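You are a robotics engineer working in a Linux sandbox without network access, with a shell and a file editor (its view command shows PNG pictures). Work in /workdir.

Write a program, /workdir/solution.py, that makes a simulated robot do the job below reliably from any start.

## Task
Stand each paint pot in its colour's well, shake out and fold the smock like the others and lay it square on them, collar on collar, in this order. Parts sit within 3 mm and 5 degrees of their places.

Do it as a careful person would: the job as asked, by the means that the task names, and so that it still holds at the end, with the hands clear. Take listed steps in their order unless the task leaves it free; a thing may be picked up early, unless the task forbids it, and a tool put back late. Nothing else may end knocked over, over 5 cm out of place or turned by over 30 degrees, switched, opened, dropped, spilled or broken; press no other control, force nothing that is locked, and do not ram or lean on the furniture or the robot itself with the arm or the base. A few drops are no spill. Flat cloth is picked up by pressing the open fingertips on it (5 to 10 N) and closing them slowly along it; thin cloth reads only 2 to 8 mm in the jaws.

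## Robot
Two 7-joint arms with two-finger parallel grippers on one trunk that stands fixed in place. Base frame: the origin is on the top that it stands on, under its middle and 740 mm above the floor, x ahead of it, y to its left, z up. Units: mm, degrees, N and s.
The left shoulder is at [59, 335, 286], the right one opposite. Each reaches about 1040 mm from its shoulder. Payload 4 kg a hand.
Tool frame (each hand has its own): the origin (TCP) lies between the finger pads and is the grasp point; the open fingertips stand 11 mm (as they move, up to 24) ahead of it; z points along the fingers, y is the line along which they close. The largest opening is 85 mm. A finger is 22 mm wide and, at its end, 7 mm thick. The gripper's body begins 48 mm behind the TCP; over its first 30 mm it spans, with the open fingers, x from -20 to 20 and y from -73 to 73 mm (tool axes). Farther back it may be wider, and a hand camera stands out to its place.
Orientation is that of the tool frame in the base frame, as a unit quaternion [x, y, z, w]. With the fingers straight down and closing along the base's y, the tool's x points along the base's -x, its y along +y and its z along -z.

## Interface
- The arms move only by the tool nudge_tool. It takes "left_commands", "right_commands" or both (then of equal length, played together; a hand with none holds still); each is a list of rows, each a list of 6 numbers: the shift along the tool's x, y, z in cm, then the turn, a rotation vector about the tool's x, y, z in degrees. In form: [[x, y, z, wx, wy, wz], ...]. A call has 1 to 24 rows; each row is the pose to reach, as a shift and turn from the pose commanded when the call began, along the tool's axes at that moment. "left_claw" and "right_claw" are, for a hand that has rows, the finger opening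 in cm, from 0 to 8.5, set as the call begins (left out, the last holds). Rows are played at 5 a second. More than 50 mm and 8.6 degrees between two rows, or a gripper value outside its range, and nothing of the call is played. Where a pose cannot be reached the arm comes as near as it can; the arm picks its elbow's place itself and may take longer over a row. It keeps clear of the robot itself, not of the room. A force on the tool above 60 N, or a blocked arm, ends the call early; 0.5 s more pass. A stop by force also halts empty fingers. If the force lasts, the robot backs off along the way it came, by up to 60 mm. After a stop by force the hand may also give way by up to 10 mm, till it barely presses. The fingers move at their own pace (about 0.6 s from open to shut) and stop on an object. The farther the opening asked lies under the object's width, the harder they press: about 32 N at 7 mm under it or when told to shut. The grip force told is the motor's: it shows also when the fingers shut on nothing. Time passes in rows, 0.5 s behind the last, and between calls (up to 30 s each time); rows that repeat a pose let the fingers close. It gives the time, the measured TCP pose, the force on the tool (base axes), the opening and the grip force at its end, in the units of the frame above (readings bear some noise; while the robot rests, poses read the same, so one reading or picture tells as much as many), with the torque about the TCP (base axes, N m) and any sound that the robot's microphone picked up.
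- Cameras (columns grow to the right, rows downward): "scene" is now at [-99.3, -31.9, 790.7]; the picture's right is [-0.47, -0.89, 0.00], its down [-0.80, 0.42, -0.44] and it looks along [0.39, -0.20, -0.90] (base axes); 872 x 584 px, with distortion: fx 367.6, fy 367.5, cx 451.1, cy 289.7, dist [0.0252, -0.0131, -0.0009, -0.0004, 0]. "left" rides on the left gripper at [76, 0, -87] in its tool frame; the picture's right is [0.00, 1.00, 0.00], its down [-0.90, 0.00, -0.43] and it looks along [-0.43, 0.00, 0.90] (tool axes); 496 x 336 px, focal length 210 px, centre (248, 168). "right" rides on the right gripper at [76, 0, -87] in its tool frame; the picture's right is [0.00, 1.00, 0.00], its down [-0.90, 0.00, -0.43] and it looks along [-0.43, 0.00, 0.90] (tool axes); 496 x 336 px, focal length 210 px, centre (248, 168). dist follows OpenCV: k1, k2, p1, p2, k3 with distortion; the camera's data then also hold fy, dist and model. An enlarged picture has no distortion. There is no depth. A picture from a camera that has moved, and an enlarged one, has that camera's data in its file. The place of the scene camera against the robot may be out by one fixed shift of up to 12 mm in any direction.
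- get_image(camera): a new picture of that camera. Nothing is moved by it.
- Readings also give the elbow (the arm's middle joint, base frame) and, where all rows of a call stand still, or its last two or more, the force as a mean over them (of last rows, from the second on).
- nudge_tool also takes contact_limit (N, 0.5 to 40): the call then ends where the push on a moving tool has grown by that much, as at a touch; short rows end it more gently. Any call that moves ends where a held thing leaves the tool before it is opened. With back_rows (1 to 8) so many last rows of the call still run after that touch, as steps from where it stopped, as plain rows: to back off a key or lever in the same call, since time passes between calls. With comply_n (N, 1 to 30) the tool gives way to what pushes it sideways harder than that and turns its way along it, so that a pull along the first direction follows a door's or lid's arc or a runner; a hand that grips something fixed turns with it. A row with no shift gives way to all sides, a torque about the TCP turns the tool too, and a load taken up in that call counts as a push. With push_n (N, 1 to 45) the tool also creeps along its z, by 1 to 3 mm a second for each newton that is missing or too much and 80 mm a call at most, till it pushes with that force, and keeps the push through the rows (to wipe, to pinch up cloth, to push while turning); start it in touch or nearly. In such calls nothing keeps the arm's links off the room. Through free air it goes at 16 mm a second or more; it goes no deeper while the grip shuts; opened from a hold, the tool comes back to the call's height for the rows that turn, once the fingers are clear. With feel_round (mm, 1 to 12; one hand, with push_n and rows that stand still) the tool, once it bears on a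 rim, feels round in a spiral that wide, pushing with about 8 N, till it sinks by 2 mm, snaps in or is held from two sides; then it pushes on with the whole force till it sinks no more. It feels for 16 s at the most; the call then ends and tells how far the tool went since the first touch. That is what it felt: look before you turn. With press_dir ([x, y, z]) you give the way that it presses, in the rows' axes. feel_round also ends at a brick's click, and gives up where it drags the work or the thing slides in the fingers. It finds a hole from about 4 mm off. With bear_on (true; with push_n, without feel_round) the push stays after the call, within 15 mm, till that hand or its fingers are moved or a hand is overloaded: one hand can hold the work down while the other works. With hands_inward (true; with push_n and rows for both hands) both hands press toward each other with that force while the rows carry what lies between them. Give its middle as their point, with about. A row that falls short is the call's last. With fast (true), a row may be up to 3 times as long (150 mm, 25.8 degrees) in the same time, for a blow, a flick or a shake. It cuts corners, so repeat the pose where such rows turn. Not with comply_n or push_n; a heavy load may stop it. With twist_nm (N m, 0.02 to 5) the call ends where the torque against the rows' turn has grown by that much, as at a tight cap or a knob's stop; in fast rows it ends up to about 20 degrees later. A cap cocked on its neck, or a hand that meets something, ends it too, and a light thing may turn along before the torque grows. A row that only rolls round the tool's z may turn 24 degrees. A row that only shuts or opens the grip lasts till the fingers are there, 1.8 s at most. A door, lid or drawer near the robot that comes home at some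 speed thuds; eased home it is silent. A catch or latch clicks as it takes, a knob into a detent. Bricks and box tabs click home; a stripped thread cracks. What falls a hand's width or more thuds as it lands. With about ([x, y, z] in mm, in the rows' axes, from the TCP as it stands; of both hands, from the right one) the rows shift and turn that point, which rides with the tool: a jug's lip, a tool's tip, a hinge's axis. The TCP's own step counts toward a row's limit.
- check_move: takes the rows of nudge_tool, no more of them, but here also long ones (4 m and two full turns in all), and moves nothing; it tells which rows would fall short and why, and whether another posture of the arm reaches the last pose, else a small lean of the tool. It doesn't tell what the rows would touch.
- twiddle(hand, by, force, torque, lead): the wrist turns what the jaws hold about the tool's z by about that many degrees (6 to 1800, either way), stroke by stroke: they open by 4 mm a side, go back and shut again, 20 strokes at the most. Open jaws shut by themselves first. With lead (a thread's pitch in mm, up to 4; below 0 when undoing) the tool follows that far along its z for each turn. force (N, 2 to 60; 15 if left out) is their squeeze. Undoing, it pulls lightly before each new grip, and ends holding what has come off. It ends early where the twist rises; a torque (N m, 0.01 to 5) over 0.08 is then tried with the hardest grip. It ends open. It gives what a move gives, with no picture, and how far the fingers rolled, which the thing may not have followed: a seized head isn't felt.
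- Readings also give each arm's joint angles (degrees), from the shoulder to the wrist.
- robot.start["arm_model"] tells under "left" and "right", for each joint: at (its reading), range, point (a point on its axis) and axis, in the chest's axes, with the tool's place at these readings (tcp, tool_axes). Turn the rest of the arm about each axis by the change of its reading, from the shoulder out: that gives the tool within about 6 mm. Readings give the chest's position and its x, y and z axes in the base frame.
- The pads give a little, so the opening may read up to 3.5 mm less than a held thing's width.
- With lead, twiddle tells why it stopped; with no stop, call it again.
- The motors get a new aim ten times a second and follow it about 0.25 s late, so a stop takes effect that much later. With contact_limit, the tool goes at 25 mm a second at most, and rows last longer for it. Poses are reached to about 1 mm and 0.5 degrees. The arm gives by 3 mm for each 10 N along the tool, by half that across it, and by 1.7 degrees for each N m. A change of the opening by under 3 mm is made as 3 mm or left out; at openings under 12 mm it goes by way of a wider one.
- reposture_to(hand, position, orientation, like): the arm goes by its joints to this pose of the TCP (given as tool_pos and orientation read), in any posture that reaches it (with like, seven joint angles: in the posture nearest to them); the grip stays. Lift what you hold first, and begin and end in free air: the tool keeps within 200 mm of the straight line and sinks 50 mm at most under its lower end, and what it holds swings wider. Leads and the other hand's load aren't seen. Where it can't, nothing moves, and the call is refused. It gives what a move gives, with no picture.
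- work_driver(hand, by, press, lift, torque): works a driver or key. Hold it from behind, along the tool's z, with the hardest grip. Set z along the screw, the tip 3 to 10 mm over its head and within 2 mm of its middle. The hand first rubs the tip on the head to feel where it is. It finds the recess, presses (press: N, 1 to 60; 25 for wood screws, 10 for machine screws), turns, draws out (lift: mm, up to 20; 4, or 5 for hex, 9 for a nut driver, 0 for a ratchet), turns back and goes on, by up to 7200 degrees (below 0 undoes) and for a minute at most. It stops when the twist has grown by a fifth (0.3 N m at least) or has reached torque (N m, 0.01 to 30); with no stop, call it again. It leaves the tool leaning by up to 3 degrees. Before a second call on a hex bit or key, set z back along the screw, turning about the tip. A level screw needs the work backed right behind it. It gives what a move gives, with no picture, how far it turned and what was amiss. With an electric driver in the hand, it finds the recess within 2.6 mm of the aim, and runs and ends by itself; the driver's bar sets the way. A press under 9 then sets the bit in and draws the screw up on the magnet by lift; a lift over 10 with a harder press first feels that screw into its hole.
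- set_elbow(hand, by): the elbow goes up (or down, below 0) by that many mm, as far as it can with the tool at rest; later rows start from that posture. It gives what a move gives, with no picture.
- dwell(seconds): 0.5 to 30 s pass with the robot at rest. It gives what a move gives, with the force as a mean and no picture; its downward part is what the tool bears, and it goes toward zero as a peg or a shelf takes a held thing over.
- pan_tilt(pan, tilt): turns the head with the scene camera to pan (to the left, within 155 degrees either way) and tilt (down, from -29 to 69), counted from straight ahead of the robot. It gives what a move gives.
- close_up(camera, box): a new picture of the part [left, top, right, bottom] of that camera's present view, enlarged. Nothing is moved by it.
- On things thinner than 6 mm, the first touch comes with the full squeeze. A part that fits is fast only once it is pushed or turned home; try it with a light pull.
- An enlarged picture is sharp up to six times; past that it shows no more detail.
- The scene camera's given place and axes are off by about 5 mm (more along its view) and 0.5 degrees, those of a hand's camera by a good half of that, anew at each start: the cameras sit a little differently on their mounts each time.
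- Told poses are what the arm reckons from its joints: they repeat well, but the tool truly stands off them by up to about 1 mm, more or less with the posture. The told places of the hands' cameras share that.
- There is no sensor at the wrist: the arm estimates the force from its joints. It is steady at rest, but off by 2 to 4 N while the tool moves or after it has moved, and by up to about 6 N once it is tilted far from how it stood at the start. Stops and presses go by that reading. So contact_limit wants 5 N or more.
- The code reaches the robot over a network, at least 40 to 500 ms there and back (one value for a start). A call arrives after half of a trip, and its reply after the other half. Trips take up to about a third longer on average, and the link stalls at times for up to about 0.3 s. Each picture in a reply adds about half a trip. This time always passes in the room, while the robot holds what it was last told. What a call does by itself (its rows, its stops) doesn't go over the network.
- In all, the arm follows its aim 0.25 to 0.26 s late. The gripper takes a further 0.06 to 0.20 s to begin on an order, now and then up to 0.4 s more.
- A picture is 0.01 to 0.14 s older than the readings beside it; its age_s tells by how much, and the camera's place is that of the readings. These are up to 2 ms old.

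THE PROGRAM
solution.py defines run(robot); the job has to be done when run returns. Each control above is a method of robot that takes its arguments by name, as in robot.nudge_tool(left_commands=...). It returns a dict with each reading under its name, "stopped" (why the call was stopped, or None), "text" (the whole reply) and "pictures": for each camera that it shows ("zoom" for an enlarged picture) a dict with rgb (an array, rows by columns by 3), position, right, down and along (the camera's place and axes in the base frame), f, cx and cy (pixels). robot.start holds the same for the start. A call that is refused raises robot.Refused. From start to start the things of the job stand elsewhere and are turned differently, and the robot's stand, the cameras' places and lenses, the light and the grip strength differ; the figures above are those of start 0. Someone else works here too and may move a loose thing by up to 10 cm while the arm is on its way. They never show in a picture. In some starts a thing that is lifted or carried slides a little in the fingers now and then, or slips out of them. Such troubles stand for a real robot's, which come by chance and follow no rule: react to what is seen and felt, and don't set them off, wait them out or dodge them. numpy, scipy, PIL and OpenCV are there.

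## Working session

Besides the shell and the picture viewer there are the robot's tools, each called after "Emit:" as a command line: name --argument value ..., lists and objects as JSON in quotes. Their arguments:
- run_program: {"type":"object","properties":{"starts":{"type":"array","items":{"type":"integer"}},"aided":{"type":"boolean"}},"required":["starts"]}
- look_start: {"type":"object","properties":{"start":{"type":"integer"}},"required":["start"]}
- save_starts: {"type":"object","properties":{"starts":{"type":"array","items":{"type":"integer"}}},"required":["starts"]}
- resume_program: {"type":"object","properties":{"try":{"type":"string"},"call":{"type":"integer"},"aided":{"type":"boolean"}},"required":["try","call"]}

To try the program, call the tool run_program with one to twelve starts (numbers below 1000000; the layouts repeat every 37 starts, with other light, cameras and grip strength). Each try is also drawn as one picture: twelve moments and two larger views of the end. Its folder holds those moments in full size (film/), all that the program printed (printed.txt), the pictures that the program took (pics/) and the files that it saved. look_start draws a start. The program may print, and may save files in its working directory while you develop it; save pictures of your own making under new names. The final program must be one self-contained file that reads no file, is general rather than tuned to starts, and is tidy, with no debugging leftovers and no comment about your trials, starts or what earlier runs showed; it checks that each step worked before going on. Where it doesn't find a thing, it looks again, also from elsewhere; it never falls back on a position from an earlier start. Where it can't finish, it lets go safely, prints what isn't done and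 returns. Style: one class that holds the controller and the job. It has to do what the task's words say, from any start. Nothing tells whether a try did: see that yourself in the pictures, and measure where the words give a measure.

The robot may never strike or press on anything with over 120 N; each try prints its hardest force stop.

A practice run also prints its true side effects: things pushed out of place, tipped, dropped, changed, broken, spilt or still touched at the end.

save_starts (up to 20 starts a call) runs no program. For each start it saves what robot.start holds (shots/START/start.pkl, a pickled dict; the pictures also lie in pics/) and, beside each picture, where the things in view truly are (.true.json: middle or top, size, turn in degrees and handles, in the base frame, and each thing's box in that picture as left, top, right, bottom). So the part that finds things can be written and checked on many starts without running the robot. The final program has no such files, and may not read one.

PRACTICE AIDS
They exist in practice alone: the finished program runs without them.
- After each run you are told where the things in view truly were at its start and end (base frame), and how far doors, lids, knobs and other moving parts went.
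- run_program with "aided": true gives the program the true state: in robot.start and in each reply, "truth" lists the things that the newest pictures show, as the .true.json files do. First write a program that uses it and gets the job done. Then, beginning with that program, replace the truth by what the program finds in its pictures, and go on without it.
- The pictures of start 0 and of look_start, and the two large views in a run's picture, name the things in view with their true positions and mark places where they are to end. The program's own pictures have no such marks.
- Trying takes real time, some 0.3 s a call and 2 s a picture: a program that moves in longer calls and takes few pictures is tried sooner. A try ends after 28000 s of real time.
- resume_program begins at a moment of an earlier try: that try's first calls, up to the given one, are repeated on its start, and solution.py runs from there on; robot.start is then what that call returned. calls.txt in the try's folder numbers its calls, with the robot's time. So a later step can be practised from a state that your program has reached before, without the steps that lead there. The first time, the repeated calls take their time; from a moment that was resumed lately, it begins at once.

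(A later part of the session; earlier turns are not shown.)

```bash
cd /workdir && cat src/c_pots.py
```

```text
    # ---------------------------------------------------------------- finding pots and wells

    def find_wells(self, picture):
        """The rough middle of each coloured well that the picture shows in the beech holder."""
        points = grid((300, 0), 500, 2)
        tones = sample(picture, lifted(points, HOLDER_TOP))
        beech = (coloured(tones, 'beech') & self.on_table(points, 20)).astype(np.float32)
        near = cv2.filter2D(beech, -1, disc(45) / disc(45).sum())
        holder = norm(points - points.reshape(-1, 2)[near.argmax()]) < 130
        inner = np.pad(disc(12), 4).astype(np.float32)
        outer = disc(16) - np.pad(disc(13), 3).astype(np.float32)
        surround = cv2.filter2D(beech, -1, outer / outer.sum())
        wells = {}
        for colour in COLOURS:
            mask = tidy(coloured(tones, colour), 2, 1).astype(np.float32)
            score = (cv2.filter2D(mask, -1, inner / inner.sum() - outer / outer.sum()) + surround / 2) * holder
            if score.max() > 0.8:
                wells[colour] = points.reshape(-1, 2)[score.argmax()]
        return wells

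    def find_pots(self, picture):
        """The colour and rough middle of each thing outside the wells that may be a pot."""
        points = grid(self.holder(), 600, 2.5)
        tones = sample(picture, lifted(points, 28))
        free = self.on_table(points, -45)
        for well in self.wells.values():
            free &= norm(points - well) > RING_RADIUS + 7
        pots = []
        for colour in set(COLOURS) - self.seated:
            found = [points[b] for b in blobs(tidy(coloured(tones, colour) & free, 5, 3))]
            found = [p.mean(0) for p in found if 100 < len(p) < 620 and norm(p - p.mean(0)).max() < 52]
            pots += [(colour, p) for p in found if norm(p - [-30, 0]) > 115]
        return pots

    def follow_holder(self, picture):
        """Takes the wells from a picture, in case the holder has been moved, as far as they keep their pattern."""
        seen = self.find_wells(picture)
        seen = {c: p for c, p in seen.items()
                if sum(abs(norm(p - q) - norm(self.wells[c] - self.wells[d])) < 14 for d, q in seen.items()) > 2}
        if seen:
            shift = np.median([p - self.wells[c] for c, p in seen.items()], 0)
            self.wells = {c: seen.get(c, p + shift) for c, p in self.wells.items()}

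    def survey(self):
        """Finds the table and the wells with the head camera, turning it if need be; true if found."""
        for view in (None, (0, 60), (-30, 55), (25, 55)):
            if view:
                self.call('pan_tilt', pan=view[0], tilt=view[1])
            picture = self.look('scene')
            if self.find_table(picture):
                self.wells = self.find_wells(picture)
                if len(self.wells) == len(COLOURS):
                    self.find_wall(picture)
                    return True
        return False

    def holder(self):
        return np.mean(list(self.wells.values()), 0)

    def off_holder(self, points):
        return outside(points, np.r_[self.holder() + 6 * self.forward, bearing(self.forward)], HOLDER)

    def ring(self, picture, colour, guess):
        """The middle of a well's ring in a close view, or None."""
        centre, clearness = fit_circle(picture, np.r_[guess, HOLDER_TOP], 8, [HOLE_RADIUS, RING_RADIUS])
        inside = coloured(sample(picture, lifted(grid(centre, 16, 2), HOLDER_TOP)), colour)
        self.note('ring', colour, centre, round(clearness, 2), inside.mean().round(2))
        return centre[:2] if clearness > 0.4 and inside.mean() > 0.25 else None

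    def calibrate(self, hand):
        """Finds how a hand's camera sits on its mount, and the wells, from three views of the holder."""
        self.park(OTHER[hand])
        rough = self.holder()
        outward = bearing(rough - self.shoulder[hand][:2])
        sightings = []
        for turn, height in ((-75, 280), (0, 400), (75, 280), (0, 250)):
            self.travel(hand, self.view_pose(hand, np.r_[self.holder(), HOLDER_TOP], height, outward + turn), 85)
            picture = self.look(hand)
            self.wells.update(self.find_wells(picture))
            picture = self.enlarge(hand, picture, np.r_[self.holder(), HOLDER_TOP], 100)
            rings = {colour: self.ring(picture, colour, well) for colour, well in self.wells.items()}
            sightings += [(picture, COLOURS.index(colour), project(picture, np.r_[centre, HOLDER_TOP]))
                          for colour, centre in rings.items() if centre is not None]

        def misfit(unknown):
            wells = lifted(unknown[6:].reshape(-1, 2), HOLDER_TOP)
            off = [(project(self.corrected(picture, unknown[:6]), wells[index]) - pixel) / picture['f'] * 260
                   for picture, index, pixel in sightings]
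            return np.concatenate(off + [unknown[:3] / 30, unknown[3:6] / 3])

        if len(sightings) < 10 or len({index for _, index, _ in sightings}) < len(COLOURS):
            return False
        fit = least_squares(misfit, np.r_[np.zeros(6), np.ravel([self.wells[c] for c in COLOURS])],
                            loss='cauchy', f_scale=0.5)
        self.wells = dict(zip(COLOURS, fit.x[6:].reshape(-1, 2)))
        if not self.mount_error:
            self.scene_shift = np.r_[self.holder() - rough, 0]
            self.far += self.scene_shift[:2] @ self.forward
        self.mount_error[hand] = fit.x[:6]
        self.note('calibrate', hand, len(sightings), fit.x, np.abs(fit.fun[:-6]).max(), self.scene_shift)
        return True

    def hover(self, hand, point, yaw=None, carrying=False):
        """Brings a hand's camera straight over a point, facing a way that keeps the point in view."""
        outward = bearing(point - self.shoulder[hand][:2])
        yaws = [outward + turn for turn in (0, 50, -50, 90, -90, 130, -130)]
        if yaw is not None:
            yaws.insert(0, yaw)
        poses = [self.camera_pose(hand, point, 215, angle, 5) for angle in yaws]
        poses = [p for p in poses if p[4:] @ heading(p[3]) > 0 and norm(p[:2]) > 125] or poses
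        self.travel(hand, min(poses, key=lambda p: max(norm(p[4:]), 12)), None if carrying else 85, CARRY_HEIGHT)
        return self.look(hand)

    def measure_pot(self, hand, colour):
        """A pot's middle and, if it lies, the heading of its lid; None if it isn't where it was seen."""
        guess = self.pots[colour]
        for _ in range(4):
            picture = self.hover(hand, guess)
            points = grid(guess, 150, 1.5)
            mask = coloured(sample(picture, lifted(points, 35)), colour) & self.on_table(points, -45)
            mask &= norm(points - self.wells[colour]) > RING_RADIUS + 4
            found = [points[b] for b in blobs(tidy(tidy(mask, 1, 3), 7, 5))]
            found = [p.mean(0) for p in found if 200 < len(p) < 2200]
            guess = min(found, key=lambda p: norm(p - guess), default=guess)
            if norm(guess - picture['position'][:2]) < 13:
                zoom = self.enlarge(hand, picture, np.r_[guess, 35], 45)
                lid, roundness = fit_circle(zoom, np.r_[guess, POT_HEIGHT + 5], 8 if found else 18, [LID_RADIUS], True)
                barrel, straightness = fit_lying_pot(zoom, guess)
                self.note('pot', colour, lid, round(roundness, 2), barrel, round(straightness, 2))
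                body = barrel[:3] if roundness < straightness else lid
                if max(roundness, straightness) < 0.5 or not painted(sample(zoom, lifted(grid(body, 13, 1), body[2])), colour):
                    return None
                around = sample(zoom, lifted(grid(guess, 32, 4), 0))
                on_wood = coloured(around, 'wood').sum() > coloured(around, 'table').sum() and self.on_table(guess, 40)
                if roundness < straightness:
                    support = HOLDER_TOP - 3 if self.off_holder(barrel[:2]) < 0 else BOARD_TOP * on_wood
                    return np.r_[barrel[:2], LID_RADIUS + support], barrel[3]
                foot = min((0, BOARD_TOP, HOLDER_TOP)[int(on_wood):], key=lambda z: abs(z + POT_HEIGHT - lid[2]))
                return (np.r_[lid[:2], foot + POT_HEIGHT / 2], None) if lid[2] > HOLDER_TOP + 5 else None
        return None

    # ---------------------------------------------------------------- moving pots

    def room(self, p, opening, colour):
        """How far the hand at a pose stays from the mast and from all pots but one."""
        points = hand_points(p, opening)
        others = [self.wells[c] if c in self.seated else self.pots.get(c) for c in COLOURS if c != colour]
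        gaps = [np.maximum(norm(points[:, :2] - other) - LID_RADIUS, points[:, 2] - 58).min()
                for other in others if other is not None]
        return min(gaps + [norm(points[:, :2]).min() - 75])

    def best_pose(self, hand, colour, point, pitch, yaws, opening):
        """Of the poses with the pads on a point, the one with most room and least twist, and its cost."""
        best, parked = (np.inf, None), {OTHER[hand]: self.rest_pose(OTHER[hand])}
        for yaw in yaws:
            p = pose(point, point[2], yaw, heading(yaw) * pitch)
            p[:3] += PAD_TO_TIP * axes(p)[:, 2]
            roll = abs(self.posture(hand, p)[3])
            if roll < 150 and self.wall_room(p) > 0 and all(self.in_reach(hand, p + [0, 0, z, 0, 0, 0]) for z in (0, 70)):
                cost = roll / 30 + 3 * max(0, 9 - self.room(p, opening, colour))
                cost += self.by_wall(hand) * max(0, 90 - self.wall_room(p)) / 6
                cost += max(0, 2 * ARM_GAP - self.gap({hand: p, **parked})) / 2
                cost += sum(60 for h, q in self.blocked if h == hand and self.stride(p, q, 30, 22) < 1)
                best = min(best, (cost, p), key=lambda option: option[0])
        return best

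    def free_spots(self, colour):
        """Bare places on the table, with room to turn a pot, that both arms reach."""
        spots = grid(self.holder(), 420, 35).reshape(-1, 2)
        beside = abs((spots - self.holder()) @ self.leftward)
        good = self.on_table(spots, 135) & (beside > 210) & (beside < 360) & (norm(spots) > 270)
        good &= (spots - self.holder()) @ self.forward > -60
        for other in set(self.pots) - self.seated - {colour}:
            good &= norm(spots - self.pots[other]) > 160
        return sorted(spots[good], key=lambda spot: norm(spot - [330, 0]))[:4]

    @staticmethod
    def righting_grip(middle, lid):
        """Pad point, pitch and yaws of the slanted grip from which a lying pot can be turned upright."""
        return np.r_[middle[:2] + 12 * heading(lid), LID_RADIUS + 3], -35, [lid]

    def routes(self, hand, colour, middle, lid):
        """Ways to bring a pot nearer to its well: cost, pick and place pose, width, and whether it is the well."""
        around = np.arange(0, 360, 15)
        spots = self.free_spots(colour)
        pitches = (0, 10, -10, 20, -20, 30)
        legs = []
        if lid is None:
            for pitch in pitches:
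                pick = (middle + [0, 0, PAD_HEIGHT - POT_HEIGHT / 2], pitch, around, 38)
                legs.append((0, pick, (np.r_[self.wells[colour], WELL_FLOOR + PAD_HEIGHT], pitch, around), True))
                legs += [(40, pick, (np.r_[spot, PAD_HEIGHT], pitch, around), False) for spot in spots[:1]]
        else:
            for spot in spots[:2]:
                fit = np.array([self.best_pose(hand, colour, *self.righting_grip(spot, a), 48)[0] < 9 for a in around])
                headings = around[fit & np.roll(fit, 1) & np.roll(fit, -1)]
                for pitch, turn in itertools.product(pitches, (0, 90, 180, 270)):
                    height = LID_RADIUS + 5 + abs(pitch) / 6
                    width = POT_HEIGHT if turn % 180 else 37
                    pick = (middle + [0, 0, height - LID_RADIUS], pitch, [lid + turn], width)
                    legs.append((width, pick, (np.r_[spot, height], pitch, headings + turn), False))
            if middle[2] < LID_RADIUS + 1 and norm(middle[:2] - self.holder()) > 190:
                pick = (*self.righting_grip(middle, lid), 38)
                legs += [(0, pick, (np.r_[spot, POT_HEIGHT / 2 + 12], 55, around), False) for spot in spots]
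        for cost, (pads, pitch, yaws, width), place, home in legs:
            first = self.best_pose(hand, colour, pads, pitch, yaws, width + 10)
            second = self.best_pose(hand, colour, *place, width + 8)
            yield cost + abs(pitch) / 3 + first[0] + second[0], first[1], second[1], width, home

    def way_up(self, hand, colour, pick, width):
        """Poses that lift a pot; near the table's edge it is first drawn in, where there is room, so it can't fall off."""
        start = pick + [0, 0, 12, 0, 0, 0]
        short = 150 - (self.far - pick[:2] @ self.forward)
        others = np.reshape([point for c, point in self.pots.items() if c != colour] + list(self.wells.values()), (-1, 1, 2))
        way = [start]
        for share, turn in itertools.product((1, 0.6), (0, 25, -25, 50, -50)):
            path = np.linspace(start, start + np.r_[share * short * (np.tan(np.radians(turn)) * self.leftward - self.forward), 10, 0, 0, 0], 8)
            if short > 10 and norm(path[1:, :2] - others).min() > 55 and all(
                    self.room(p, width, colour) > 3 and self.in_reach(hand, p) for p in path[1:]):
                way.append(path[-1])
                break
        return way + [pose(way[-1], CARRY_HEIGHT, pick[3], pick[4:])]

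    def take_pot(self, hand, colour, pick, width):
        """Grips a pot and lifts it; true if it is in the fingers."""
        back = -axes(pick)[:, 2]
        above = pick + np.r_[back * 45, 0, 0, 0]
        if not (self.travel(hand, above, width + 12, CARRY_HEIGHT) and self.move({hand: pick}, step=12)):
            self.blocked.append((hand, pick))
            return False
        self.grip({hand: width - 9}, 2)
        return (abs(self.width(hand) - width) < 5 and self.move({hand: self.way_up(hand, colour, pick, width)}, step=25)
                and abs(self.width(hand) - width) < 5)

    def holds_pot(self, hand):
        return self.width(hand) > 32

    def lower(self, hand, place, gap):
        """Lowers a held pot, slowly over the last gap, till it bears; true if the arm gets there."""
        above = place + [0, 0, gap, 0, 0, 0]
        if self.travel(hand, above + [0, 0, 15, 0, 0, 0], height=CARRY_HEIGHT) and self.move({hand: above}, step=8, rest=1):
            self.move({hand: place - [0, 0, 6, 0, 0, 0]}, step=3, contact_limit=6)
            return True
        if self.holds_pot(hand):
            self.blocked.append((hand, place))
        return False

    def let_go(self, hand, opening):
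        """Opens the fingers a little and draws them back along their own axis."""
        here = self.where(hand)
        self.grip({hand: opening}, 2)
        clear = here - np.r_[axes(here)[:, 2] * 40, 0, 0, 0]
        self.move({hand: [clear, pose(clear, max(clear[2], CARRY_HEIGHT), clear[3], clear[4:])]}, step=30)

    def aim_pot(self, hand, colour, place, slack):
        """The place pose set right by a look at the well and at the held pot; None if the pot has slid."""
        picture = self.hover(hand, self.wells[colour], place[3], True)
        if not self.holds_pot(hand):
            return None
        rough = self.find_wells(picture).get(colour, self.wells[colour])
        centre = self.ring(self.enlarge(hand, picture, np.r_[rough, HOLDER_TOP], 35), colour, rough)
        if centre is None:
            return None
        self.wells = {c: well + centre - self.wells[colour] for c, well in self.wells.items()}
        here = self.where(hand)
        upright = axes(place) @ axes(here).T
        frame = upright.T @ Rotation.from_euler('z', place[3], degrees=True).as_matrix()
        foot = here[:3] - PAD_TO_TIP * axes(here)[:, 2] - PAD_HEIGHT * frame[:, 2]
        shift, clearness = fit_held_pot(self.enlarge(hand, picture, foot + [0, 0, 25], 35), foot, frame)
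        self.note('held', colour, shift, round(clearness, 2))
        if clearness > 0.45:
            if norm(shift) > slack:
                return None
            foot = foot + frame[:, ::2] @ shift
        return np.r_[np.r_[centre, WELL_FLOOR] - upright @ (foot - here[:3]), place[3:]]

    def seat_pot(self, hand, colour, place, slack):
        """Lowers the held pot into its well, feeling for it if it meets the rim; true once it is in."""
        goal = self.aim_pot(hand, colour, place, slack)
        depth = HOLDER_TOP - WELL_FLOOR
        if goal is None or not self.lower(hand, goal, depth + 4):
            return False
        if self.where(hand)[2] - goal[2] > depth - 2.5 and self.holds_pot(hand):
            self.note('rim', colour, self.where(hand) - goal)
            self.grip({hand: None}, 2, push_n=7, feel_round=3, press_dir=(-axes(goal)[2]).tolist())
        self.note('seat', colour, self.where(hand) - goal)
        self.wells[colour] = self.wells[colour] + (self.where(hand) - goal)[:2]
        return self.holds_pot(hand) and self.where(hand)[2] - goal[2] < depth - 2.5

    def spare_place(self, hand, colour, pick, tip_over):
        """The pose that sets the held pot down on a free spot, upright or else so slanted that it comes to lie."""
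        pitch = pick[4:] @ heading(pick[3])
        height, pitch = (33, max(pitch, 0) + 62) if tip_over else (PAD_HEIGHT, pitch)
        options = [self.best_pose(hand, colour, np.r_[spot, height], pitch, np.arange(0, 360, 15), 50)
                   for spot in self.free_spots(colour)]
        cost, place = min(options, key=lambda option: option[0], default=(np.inf, None))
        return pick if cost == np.inf else place

    def stands_in_well(self, hand, colour):
        """Looks for a plain, level lid from two slants, which tell a pot in the well from one that leans or is on the rim."""
        top = np.r_[self.wells[colour], WELL_FLOOR + POT_HEIGHT]
        yaw = bearing(top[:2] - self.shoulder[hand][:2])
        seen = False
        for side in (1, -1):
            view = self.view_pose(hand, top + np.r_[65 * side * heading(yaw + 90), 0], 250, yaw)
            self.travel(hand, view, 85, CARRY_HEIGHT)
            zoom = self.enlarge(hand, self.look(hand), top, 40)
            lid, roundness = fit_circle(zoom, top, 4, [LID_RADIUS], True)
            tones = np.nan_to_num(sample(zoom, lifted(grid(lid, 14, 1), lid[2]))[disc(14) > 0])
            patchy = np.ptp(np.percentile(tones, [2, 98], axis=0), axis=0).max() / (tones.mean(0).max() + 0.5)
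            self.note('seated', colour, lid - top, round(roundness, 2), round(patchy, 2))
            if patchy > 0.45 or not painted(tones, colour):
                return False
            seen |= (roundness > 0.5 and patchy < (0.3 if colour == 'black' else 0.19)
                     and norm(lid[:2] - top[:2]) < 7 and abs(lid[2] - top[2]) < 6)
        return seen

    def check_wells(self, colours):
        """Counts those of these pots as seated that stand in their wells, and gives the others."""
        self.follow_holder(self.overlook(self.holder()))
        for colour in colours:
            if self.stands_in_well('right', colour):
                self.seated.add(colour)
            else:
                self.seated.discard(colour)
        return [colour for colour in colours if colour not in self.seated]

    def look_for_pots(self):
        """Parks both hands and looks for the pots, with the head and then from above with the hands."""
        def doubt(colour, point):
            return sum(c == colour and norm(point - p) < 30 for c, p in self.mistaken)

        def missing():
            return [c for c in COLOURS if c not in self.seated and all(doubt(*pot) for pot in seen if pot[0] == c)]

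        for hand in HANDS:
            self.park(hand)
        seen = self.find_pots(self.look('scene'))
        for hand, ahead, aside in (('left', 120, 200), ('right', 120, -200), ('right', -60, -60)):
            if missing():
                point = self.holder() + self.spot(ahead, aside)
                self.travel(hand, self.view_pose(hand, np.r_[point, 0], 520, bearing(self.forward)), 85)
                seen += self.find_pots(self.look(hand))
                self.park(hand)
        if missing():
            seen += [(colour, self.wells[colour]) for colour in self.check_wells(missing())]
        seen.sort(key=lambda pot: (doubt(*pot), norm(pot[1] - self.pots.get(pot[0], self.holder()))), reverse=True)
        self.pots = {colour: point for colour, point in seen if colour not in self.seated}

    def advance_pot(self, colour, earlier_moves):
        """Takes a pot one move nearer to its well; false if it has to be looked for again."""
        def cheapest(hand, middle, lid):
            route = min(self.routes(hand, colour, middle, lid), key=lambda r: r[0], default=(np.inf,))
            return (route[0] + 4 * (hand != self.last_hand), hand) + route[1:]

        hand = min(cheapest(h, np.r_[self.pots[colour], 27], None) for h in HANDS)[1]
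        for _ in HANDS:
            self.park(OTHER[hand])
            found = self.measure_pot(hand, colour)
            if not found:
                self.mistaken.append((colour, self.pots[colour]))
                return False
            self.last_hand, self.pots[colour] = hand, found[0][:2]
            cost, hand, *route = min(cheapest(h, *found) for h in HANDS)
            if hand == self.last_hand:
                break
        self.note('route', colour, cost, hand, route)
        if cost == np.inf or hand != self.last_hand:
            return False
        pick, place, width, home = route
        if not self.take_pot(hand, colour, pick, width):
            if self.holds_pot(hand):
                self.lower(hand, pick, 5)
            self.let_go(hand, width + 12)
            return False
        if found[1] is None:
            self.lid_width = max(self.lid_width, self.width(hand))
        upside_down = found[1] is None and self.width(hand) < self.lid_width - 1.6
        if home and not upside_down and self.seat_pot(hand, colour, place, 4 + earlier_moves):
            self.let_go(hand, 46)
            if self.stands_in_well(hand, colour):
                self.seated.add(colour)
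                del self.pots[colour]
            return colour in self.seated
        if home or upside_down:
            place = self.spare_place(hand, colour, pick, upside_down)
        down = any(self.holds_pot(hand) and self.lower(hand, p, 18) for p in (place, pick, pick))
        arrived, here = down and self.holds_pot(hand), self.where(hand)
        self.pots[colour] = (here[:3] - PAD_TO_TIP * axes(here)[:, 2])[:2]
        self.let_go(hand, width + 14)
        return arrived

    def stand_pots(self):
        """Stands every pot in its well; true if all are there."""
        self.look_for_pots()
        moves = dict.fromkeys(COLOURS, 0)
        while waiting := [c for c in self.pots if moves[c] < 10]:
            colour = min(waiting, key=lambda c: (not 0 < moves[c] < 5, norm(self.pots[c] - self.holder())))
            if not self.advance_pot(colour, moves[colour]):
                self.look_for_pots()
            moves[colour] += 1
        return len(self.seated) == len(COLOURS)
```

```bash
cd /workdir && sed -n 1,280p src/d_cloth.py
```

```text
    # ---------------------------------------------------------------- finding the smocks

    def overlook(self, point, yaw=0):
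        """A close view of what lies round a point, from straight above with the right hand's camera."""
        self.park('left')
        self.travel('right', self.view_pose('right', np.r_[point, 0], 560, bearing(self.forward) + yaw), 85, 200)
        return self.look('right')

    def cloth_patches(self, picture, height, pile=None):
        """Plane points, where the picture shows the table off the holder and a pile, and the patches of cloth there."""
        points = grid(picture['position'], 520, 3)
        tones = sample(picture, lifted(points, height))
        known = np.isfinite(tones[..., 0]) & self.on_table(points, 2) & (self.off_holder(points) > 9)
        if pile is not None:
            known &= outside(points, pile, FOLDED) > 20
        cloth = tidy(tidy(yellow(tones) & known, 0, 1), 3, 1)
        return points, known, [patch for patch in blobs(cloth) if patch.sum() > 250]

    def find_pile(self):
        """Finds the pile's middle and the heading of its collars; true if found."""
        places = [self.holder() + self.spot(80, aside) for aside in (-730, -560, -880)]
        for place in places if self.pile is None else [self.pile[:2]] + places:
            picture = self.overlook(place, -90)
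            points, _, patches = self.cloth_patches(picture, PILE_TOP)
            self.keep('pile', picture, centre=place, z=PILE_TOP)
            for patch in patches + [part for patch in patches for part in blobs(tidy(patch, 0, 15))]:
                middle, size, angle = cv2.minAreaRect(points[patch].astype(np.float32))
                if (patch.sum() * 9 > 0.85 * np.prod(size) and norm(np.sort(size) - FOLDED - 10) < 45
                        and (self.smock is None or norm(self.smock - middle) > 100)):
                    frames = [np.r_[middle, wrap(angle + 90 * (size[1] > size[0]) + turn)] for turn in (0, 180)]
                    if self.pile is None:
                        zoom = self.enlarge('right', picture, np.r_[middle, PILE_TOP], 140)
                        frame = max(frames, key=lambda frame: seams(zoom, frame))
                    else:
                        frame = min(frames, key=lambda frame: abs(wrap(frame[2] - self.pile[2])))
                    # The thin neck hardly shows, so the middle is measured from the fold.
                    self.pile = np.r_[placed([0, np.clip(FOLDED[1] - 4 - max(size), 0, 12) / 2], frame), frame[2]]
                    self.note('pile', self.pile, size)
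                    return True
        return False

    def bench(self):
        """The free stretch of table between the pots and the pile: its left and right end and its depth."""
        corners = placed(grid((0, 0), 1, 2).reshape(-1, 2) * (FOLDED / 2 + 20), self.pile)
        depth = self.far - self.shoulder['right'][:2] @ self.forward - 88
        return self.holder() @ self.leftward - 105, (corners @ self.leftward).max(), depth

    def find_smock(self, height=8):
        """The points of the loose smock, those of its outline, and the picture of it; None if not found."""
        left, right, _ = self.bench()
        bench = self.spot(self.far - 210, (left + right) / 2)
        places = [self.smock, self.pile[:2] - 300 * self.forward, bench, bench - 300 * self.forward, self.lane()]
        for point in [place for place in places if place is not None]:
            for _ in range(3):
                behind = abs(wrap(bearing(point - self.shoulder['right'][:2]) - bearing(self.forward))) > 70
                picture = self.overlook(point, -90 * behind)
                points, known, patches = self.cloth_patches(picture, height, self.pile)
                if not patches:
                    break
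                self.smock = points[patches[0]].mean(0)
                if norm(self.smock - point) < 90:
                    self.keep('smock', picture, pile=self.pile, centre=self.smock, z=height)
                    return points[patches[0]], outline_of(points, known, patches[0]), picture
                point = self.smock
        return None

    def folded_to(self, length, height):
        """Points, frame (at the left end) and size of the smock if it is an oblong of this length, else None."""
        found = self.find_smock(height)
        if not found:
            return None
        cells = found[0]
        frame, size = boxed(cells, bearing(-self.leftward))
        bulge, fill = abs(local(cells, frame)[:, 0]).max() - size[0] / 2, len(cells) * 9 / np.prod(size)
        self.note('folded', frame, size, 'neck %.0f bulge %.0f fill %.2f' % (local(neck_middle(cells, frame, -1), frame)[0], bulge, fill))
        square = (abs(size - [PACKAGE[0], length]) < [19, 22]).all() and bulge < 17 and fill > 0.83
        return (cells, frame, size) if square else None

    def lies_square(self, leeway):
        """Whether the smock on the pile is smooth, keeps to the pile's edges and has its collar on theirs."""
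        picture = self.overlook(self.pile[:2], -90)
        top = PILE_TOP + 17
        points, _, patches = self.cloth_patches(picture, top)
        self.keep('final', picture, centre=self.pile[:2], z=PILE_TOP + 17, reach=180)
        if not patches:
            return False
        cells = points[patches[0]]
        edges = sides(local(cells, self.pile), range(-85, 100, 5))
        neck, clearness = find_collar(picture, self.pile, top)
        widths, creases = edges.sum(1), wrinkles(patch_tones(picture, self.pile, [0, -15], [68, 50], top))
        flaws = np.r_[outside(cells, self.pile, FOLDED).max() - 21, widths.max() - FOLDED[0] - 23,
                      widths.max() - widths[:4].mean() - 36, (edges - np.median(edges, 0)).max() - 14,
                      abs(neck - [0, NECK_ON_PILE]) - [23, 17], 2 * creases - 16]
        self.note('overhang', np.r_[local(cells, self.pile).max(0), -local(cells, self.pile).min(0)] - np.tile(FOLDED / 2, 2), 'neck', neck, round(clearness, 1), flaws)
        return clearness > 1.5 and (flaws < leeway).all()

    # ---------------------------------------------------------------- handling cloth

    def pinch_is_free(self, p):
        """Whether the open hand at a pose keeps clear of the pots, their holder, the pile and the wall."""
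        points = hand_points(p, 45)
        holder = np.maximum(self.off_holder(points[:, :2]), points[:, 2] - HOLDER_TOP).min()
        pile = np.maximum(outside(points[:, :2], self.pile, PILE_BOARD), points[:, 2] - PILE_TOP).min()
        return min(self.room(p, 45, None) - 8, holder - 3, pile - 3, self.wall_room(p)) > 0

    def pinch_poses(self, hand, point, closing, later=(np.zeros(6),)):
        """Costs and poses for a pinch with the jaws closing about along a heading.

        The wrist must be able to follow some later shifts and turns, each with its lean.
        """
        options = []
        for twist, side, pitch in itertools.product(range(-60, 61, 15), (90, -90), range(-32, 33, 8)):
            p = pose(point, point[2], closing + twist + side, heading(closing + twist + side) * pitch)
            roll = self.posture(hand, p)[3]
            rolls = [roll + q[3] + wrap(self.posture(hand, np.r_[p[:4], 0, 0] + q)[3] - roll - q[3]) for q in later]
            if abs(roll) < 140 and np.abs(rolls).max() < 155:
                if self.in_reach(hand, p) and self.in_reach(hand, p + [0, 0, 40, 0, 0, 0]) and self.pinch_is_free(p):
                    options.append((abs(twist) / 15 + abs(pitch) / 10 + abs(roll) / 200 + heading(p[3]) @ self.leftward / 2, p))
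        return options

    def pinch_at(self, grips, opening):
        """Pinches with each hand at its grip (the arguments of pinch_poses); true if all hold."""
        choices = itertools.product(*(self.pinch_poses(h, *grip) for h, grip in grips.items()))
        for choice in sorted(choices, key=lambda choice: sum(cost for cost, _ in choice))[:4000]:
            poses = {h: p for h, (_, p) in zip(grips, choice)}
            if len(poses) == 1 or self.gap(poses) > ARM_GAP:
                self.note('pinch', poses)
                if self.pinch(poses, opening):
                    return True
                break
        self.put_down()
        return False

    def pinch(self, poses, opening):
        """Presses open fingertips on the cloth and shuts them; true if each hand has some."""
        ways = {}
        for hand, p in poses.items():
            self.raise_elbow(hand)
            here = self.where(hand)
            ways[hand] = [pose(here, max(here[2], 130), here[3], here[4:]), pose(p, 130, p[3], p[4:]), p + [0, 0, 22, 0, 0, 0]]
        if not self.move(ways, dict.fromkeys(poses, opening)):
            return False
        self.move(poses, step=8, contact_limit=10)
        for _ in range(5):
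            self.grip(dict.fromkeys(poses), 3, push_n=7)
            if min(self.state[h + '_wrist_force'][2] for h in poses) > 4:
                break
        self.grip(dict.fromkeys(poses, 0), 2, push_n=7)
        return self.holds_cloth(*poses)

    def holds_cloth(self, *hands):
        return all(0.9 < self.width(hand) < 25 for hand in hands)

    def release(self, way=np.zeros(2)):
        """Lets the cloth go, strokes its end down along a way and lifts the hands off it."""
        hands = [h for h in HANDS if self.width(h) < 25]
        if hands:
            self.grip(dict.fromkeys(hands, 30), 2)
            steps = [np.r_[way * length, rise, 0, 0, 0] for length, rise in ((30, 4), (40, 30), (40, 110))]
            self.move({h: list(self.where(h) + steps) for h in hands}, step=28)

    def put_down(self, way=np.zeros(2)):
        """Lets the cloth go; if it is still up in the air, it is first laid on the bench."""
        high = [h for h in HANDS if self.holds_cloth(h) and self.where(h)[2] > 130]
        if high:
            for hand in set(HANDS) - set(high):
                self.park(hand)
            left, _, depth = self.bench()
            here = np.mean([self.where(h)[:3] for h in high], 0)
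            marks = [np.r_[self.spot(self.far - back, left - 230), z] for back, z in ((80, max(here[2], 300)), (min(depth, 320), 70))]
            self.move({h: [self.where(h) + np.r_[mark - here, 0, 0, 0] for mark in marks] for h in high})
            self.smock = self.spot(self.far - 200, left - 230)
        self.release(way)

    def carry(self, ahead, heights, span, middle, yaws, lean=0):
        """Poses of both hands, this far apart along the table, at their places past its edge and their heights."""
        ahead, heights = np.broadcast_to(ahead, 2), np.broadcast_to(heights, 2)
        return {h: pose(self.spot(self.far + ahead[i], middle + (0.5 - i) * span), heights[i], yaws[i], lean * self.forward)
                for i, h in enumerate(HANDS)}

    def follow(self, stations, **options):
        return self.move({h: [station[h] for station in stations] for h in HANDS}, **options)

    # ---------------------------------------------------------------- shaking out

    def tip_grip(self, hand, cells, origin, size=30):
        """The pinch at the cloth's farthest tip from a point, of those that a hand can reach."""
        for cell in cells[np.argsort(-norm(cells - origin))[::max(25, len(cells) // 60)]]:
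            tip = cells[norm(cells - cell) < size].mean(0)
            grip = lifted(tip, 7), bearing(tip - origin) + 90
            if self.on_table(tip, 12) and self.pinch_poses(hand, *grip):
                break
        return {hand: grip}

    def take_ends(self, grip, middle):
        """Lifts the smock off its middle by one grip, trails it and takes its farthest tip as well; true if both hold."""
        left, _, _ = self.bench()
        if not self.pinch_at(grip, 45):
            return False
        base, along = self.shoulder['right'][:2], bearing(self.forward)
        start = self.spot(self.far - 90, left + 65)
        way = [pose(middle, self.where('right')[2] + 300, self.where('right')[3])]
        for angle in np.linspace(bearing(middle - base), bearing(start - base), 4)[:-1]:
            way.append(pose(base + heading(angle) * np.clip(norm(middle - base), 380, 500), 620, angle))
        self.move({'right': way + [pose(start, 600, along - 30)]})
        self.move({'right': [pose(start, 400, along - 60), pose(self.spot(self.far - 150, left - 455), 200, along - 90)]})
        self.smock = self.spot(self.far - 150, left - 200)
        if self.holds_cloth('right'):
            self.travel('left', self.view_pose('left', np.r_[self.spot(self.far - 140, left - 110), 0], 450, along - 90), 85)
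            picture = self.look('left')
            self.keep('tail', picture, pile=self.pile, centre=self.smock, cam='left')
            points, _, patches = self.cloth_patches(picture, 8, self.pile)
            if patches:
                return self.pinch_at(self.tip_grip('left', points[patches[0]], self.where('right')[:2]), 45)
        self.put_down()
        return False

    def shake_out(self, middle, rise, longest):
        """Lifts the smock past the table's edge, pulls it taut and shakes it; gives the span and yaws, or None."""
        first, second = (self.where(h) for h in HANDS)
        turn = wrap(bearing(self.leftward) - bearing(first[:2] - second[:2]))
        yaws = [first[3] + turn, second[3] + turn]
        span = norm(first[:3] - second[:3]) - 15
        self.move({h: pose(p, max(p[2], 150), p[3]) for h, p in zip(HANDS, (first, second))})
        for ahead, height in ((-60, 400), (55, 420)):
            if not self.holds_cloth(*HANDS):
                return None
            self.follow([self.carry(ahead, height + rise, span, middle, yaws)])
        self.follow([self.carry(55, 420 + rise, longest, middle, yaws)], step=6, contact_limit=5)
        span = norm(self.where('left')[:2] - self.where('right')[:2]) - 10
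        self.follow([self.carry(55, 420 + rise, span, middle, yaws)])
        self.note('span', span)
        if self.holds_cloth(*HANDS):
            swings = [np.r_[self.forward * 55, -25, 0, 0, 0], np.r_[self.forward * -25, 15, 0, 0, 0]]
            self.play({h: [self.where(h) + s for s in swings * 3] + [self.where(h)] * 5 for h in HANDS}, fast=True)
        return (span, yaws) if self.holds_cloth(*HANDS) else None

    def lay_open(self):
        """Shakes out the smock that both hands hold by its ends and draws it in over the table's edge."""
        left, right, depth = self.bench()
        middle = left - 255
        held = self.shake_out(middle, np.zeros(2), 540)
        if held:
            span, yaws = held
            end = -min(depth, 360)
            short = min(span, left - right - 30)
            self.follow([self.carry(40, 230, span, middle, yaws), self.carry(-170, 200, span, middle, yaws),
                         self.carry(end + 20, 70, span, middle, yaws),
                         self.carry(end, 14, short, min(middle + (span - short) / 2, left - 15 - short / 2), yaws)], step=35)
            self.smock = self.spot(self.far - 190, middle)
        self.put_down()

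    def side_grips(self, cells, frame, side):
        """The pinches at one side's hem corner and on top of its sleeve."""
        flat = local(cells, frame) * [side, 1]
        corner = flat[((flat @ [1, -1]) - 3 * np.maximum(norm(flat - HALF_OUTLINE[1]) - 50, 0)).argmax()]
        corner = placed(flat[norm(flat - corner) < 28].mean(0) * [side, 1], frame)
        normal = heading(55)
        for lateral in range(SLEEVE_GRIP, 140, -5):
            seam = np.array([lateral, np.interp(lateral, *HALF_OUTLINE[[5, 4]].T)])
            strip = flat[(abs((flat - seam) @ across(normal)) < 5) & (norm(flat - seam) < 40)]
            seam = placed((seam + (((strip - seam) @ normal).max(initial=-40) - 8) * normal) * [side, 1], frame)
            if self.on_table(seam, 22):
                break
        return {'left': (lifted(corner, 7), frame[2] - 90 * side), 'right': (lifted(seam, 7), frame[2] - 55 * side)}

    def lay_side(self, frame):
        """Shakes out the smock that is held by one side, draws it in over the table's edge and folds that side in.

        True if the whole length of that side was stretched between the hands.
        """
        left, right, depth = self.bench()
        rise = np.array([0, abs(local(self.where('right')[:2], frame)[0]) - 140])
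        middle = np.clip(right + 251, left - 205, left - 183)
        held = self.shake_out(middle, rise, 370)
        if held:
            span, yaws = held[0] - 16, held[1]
            fold = max(-355, -depth)
            self.follow([self.carry(40, 230 + rise, span, middle, yaws), self.carry(-170, 200 + rise, span, middle, yaws),
```

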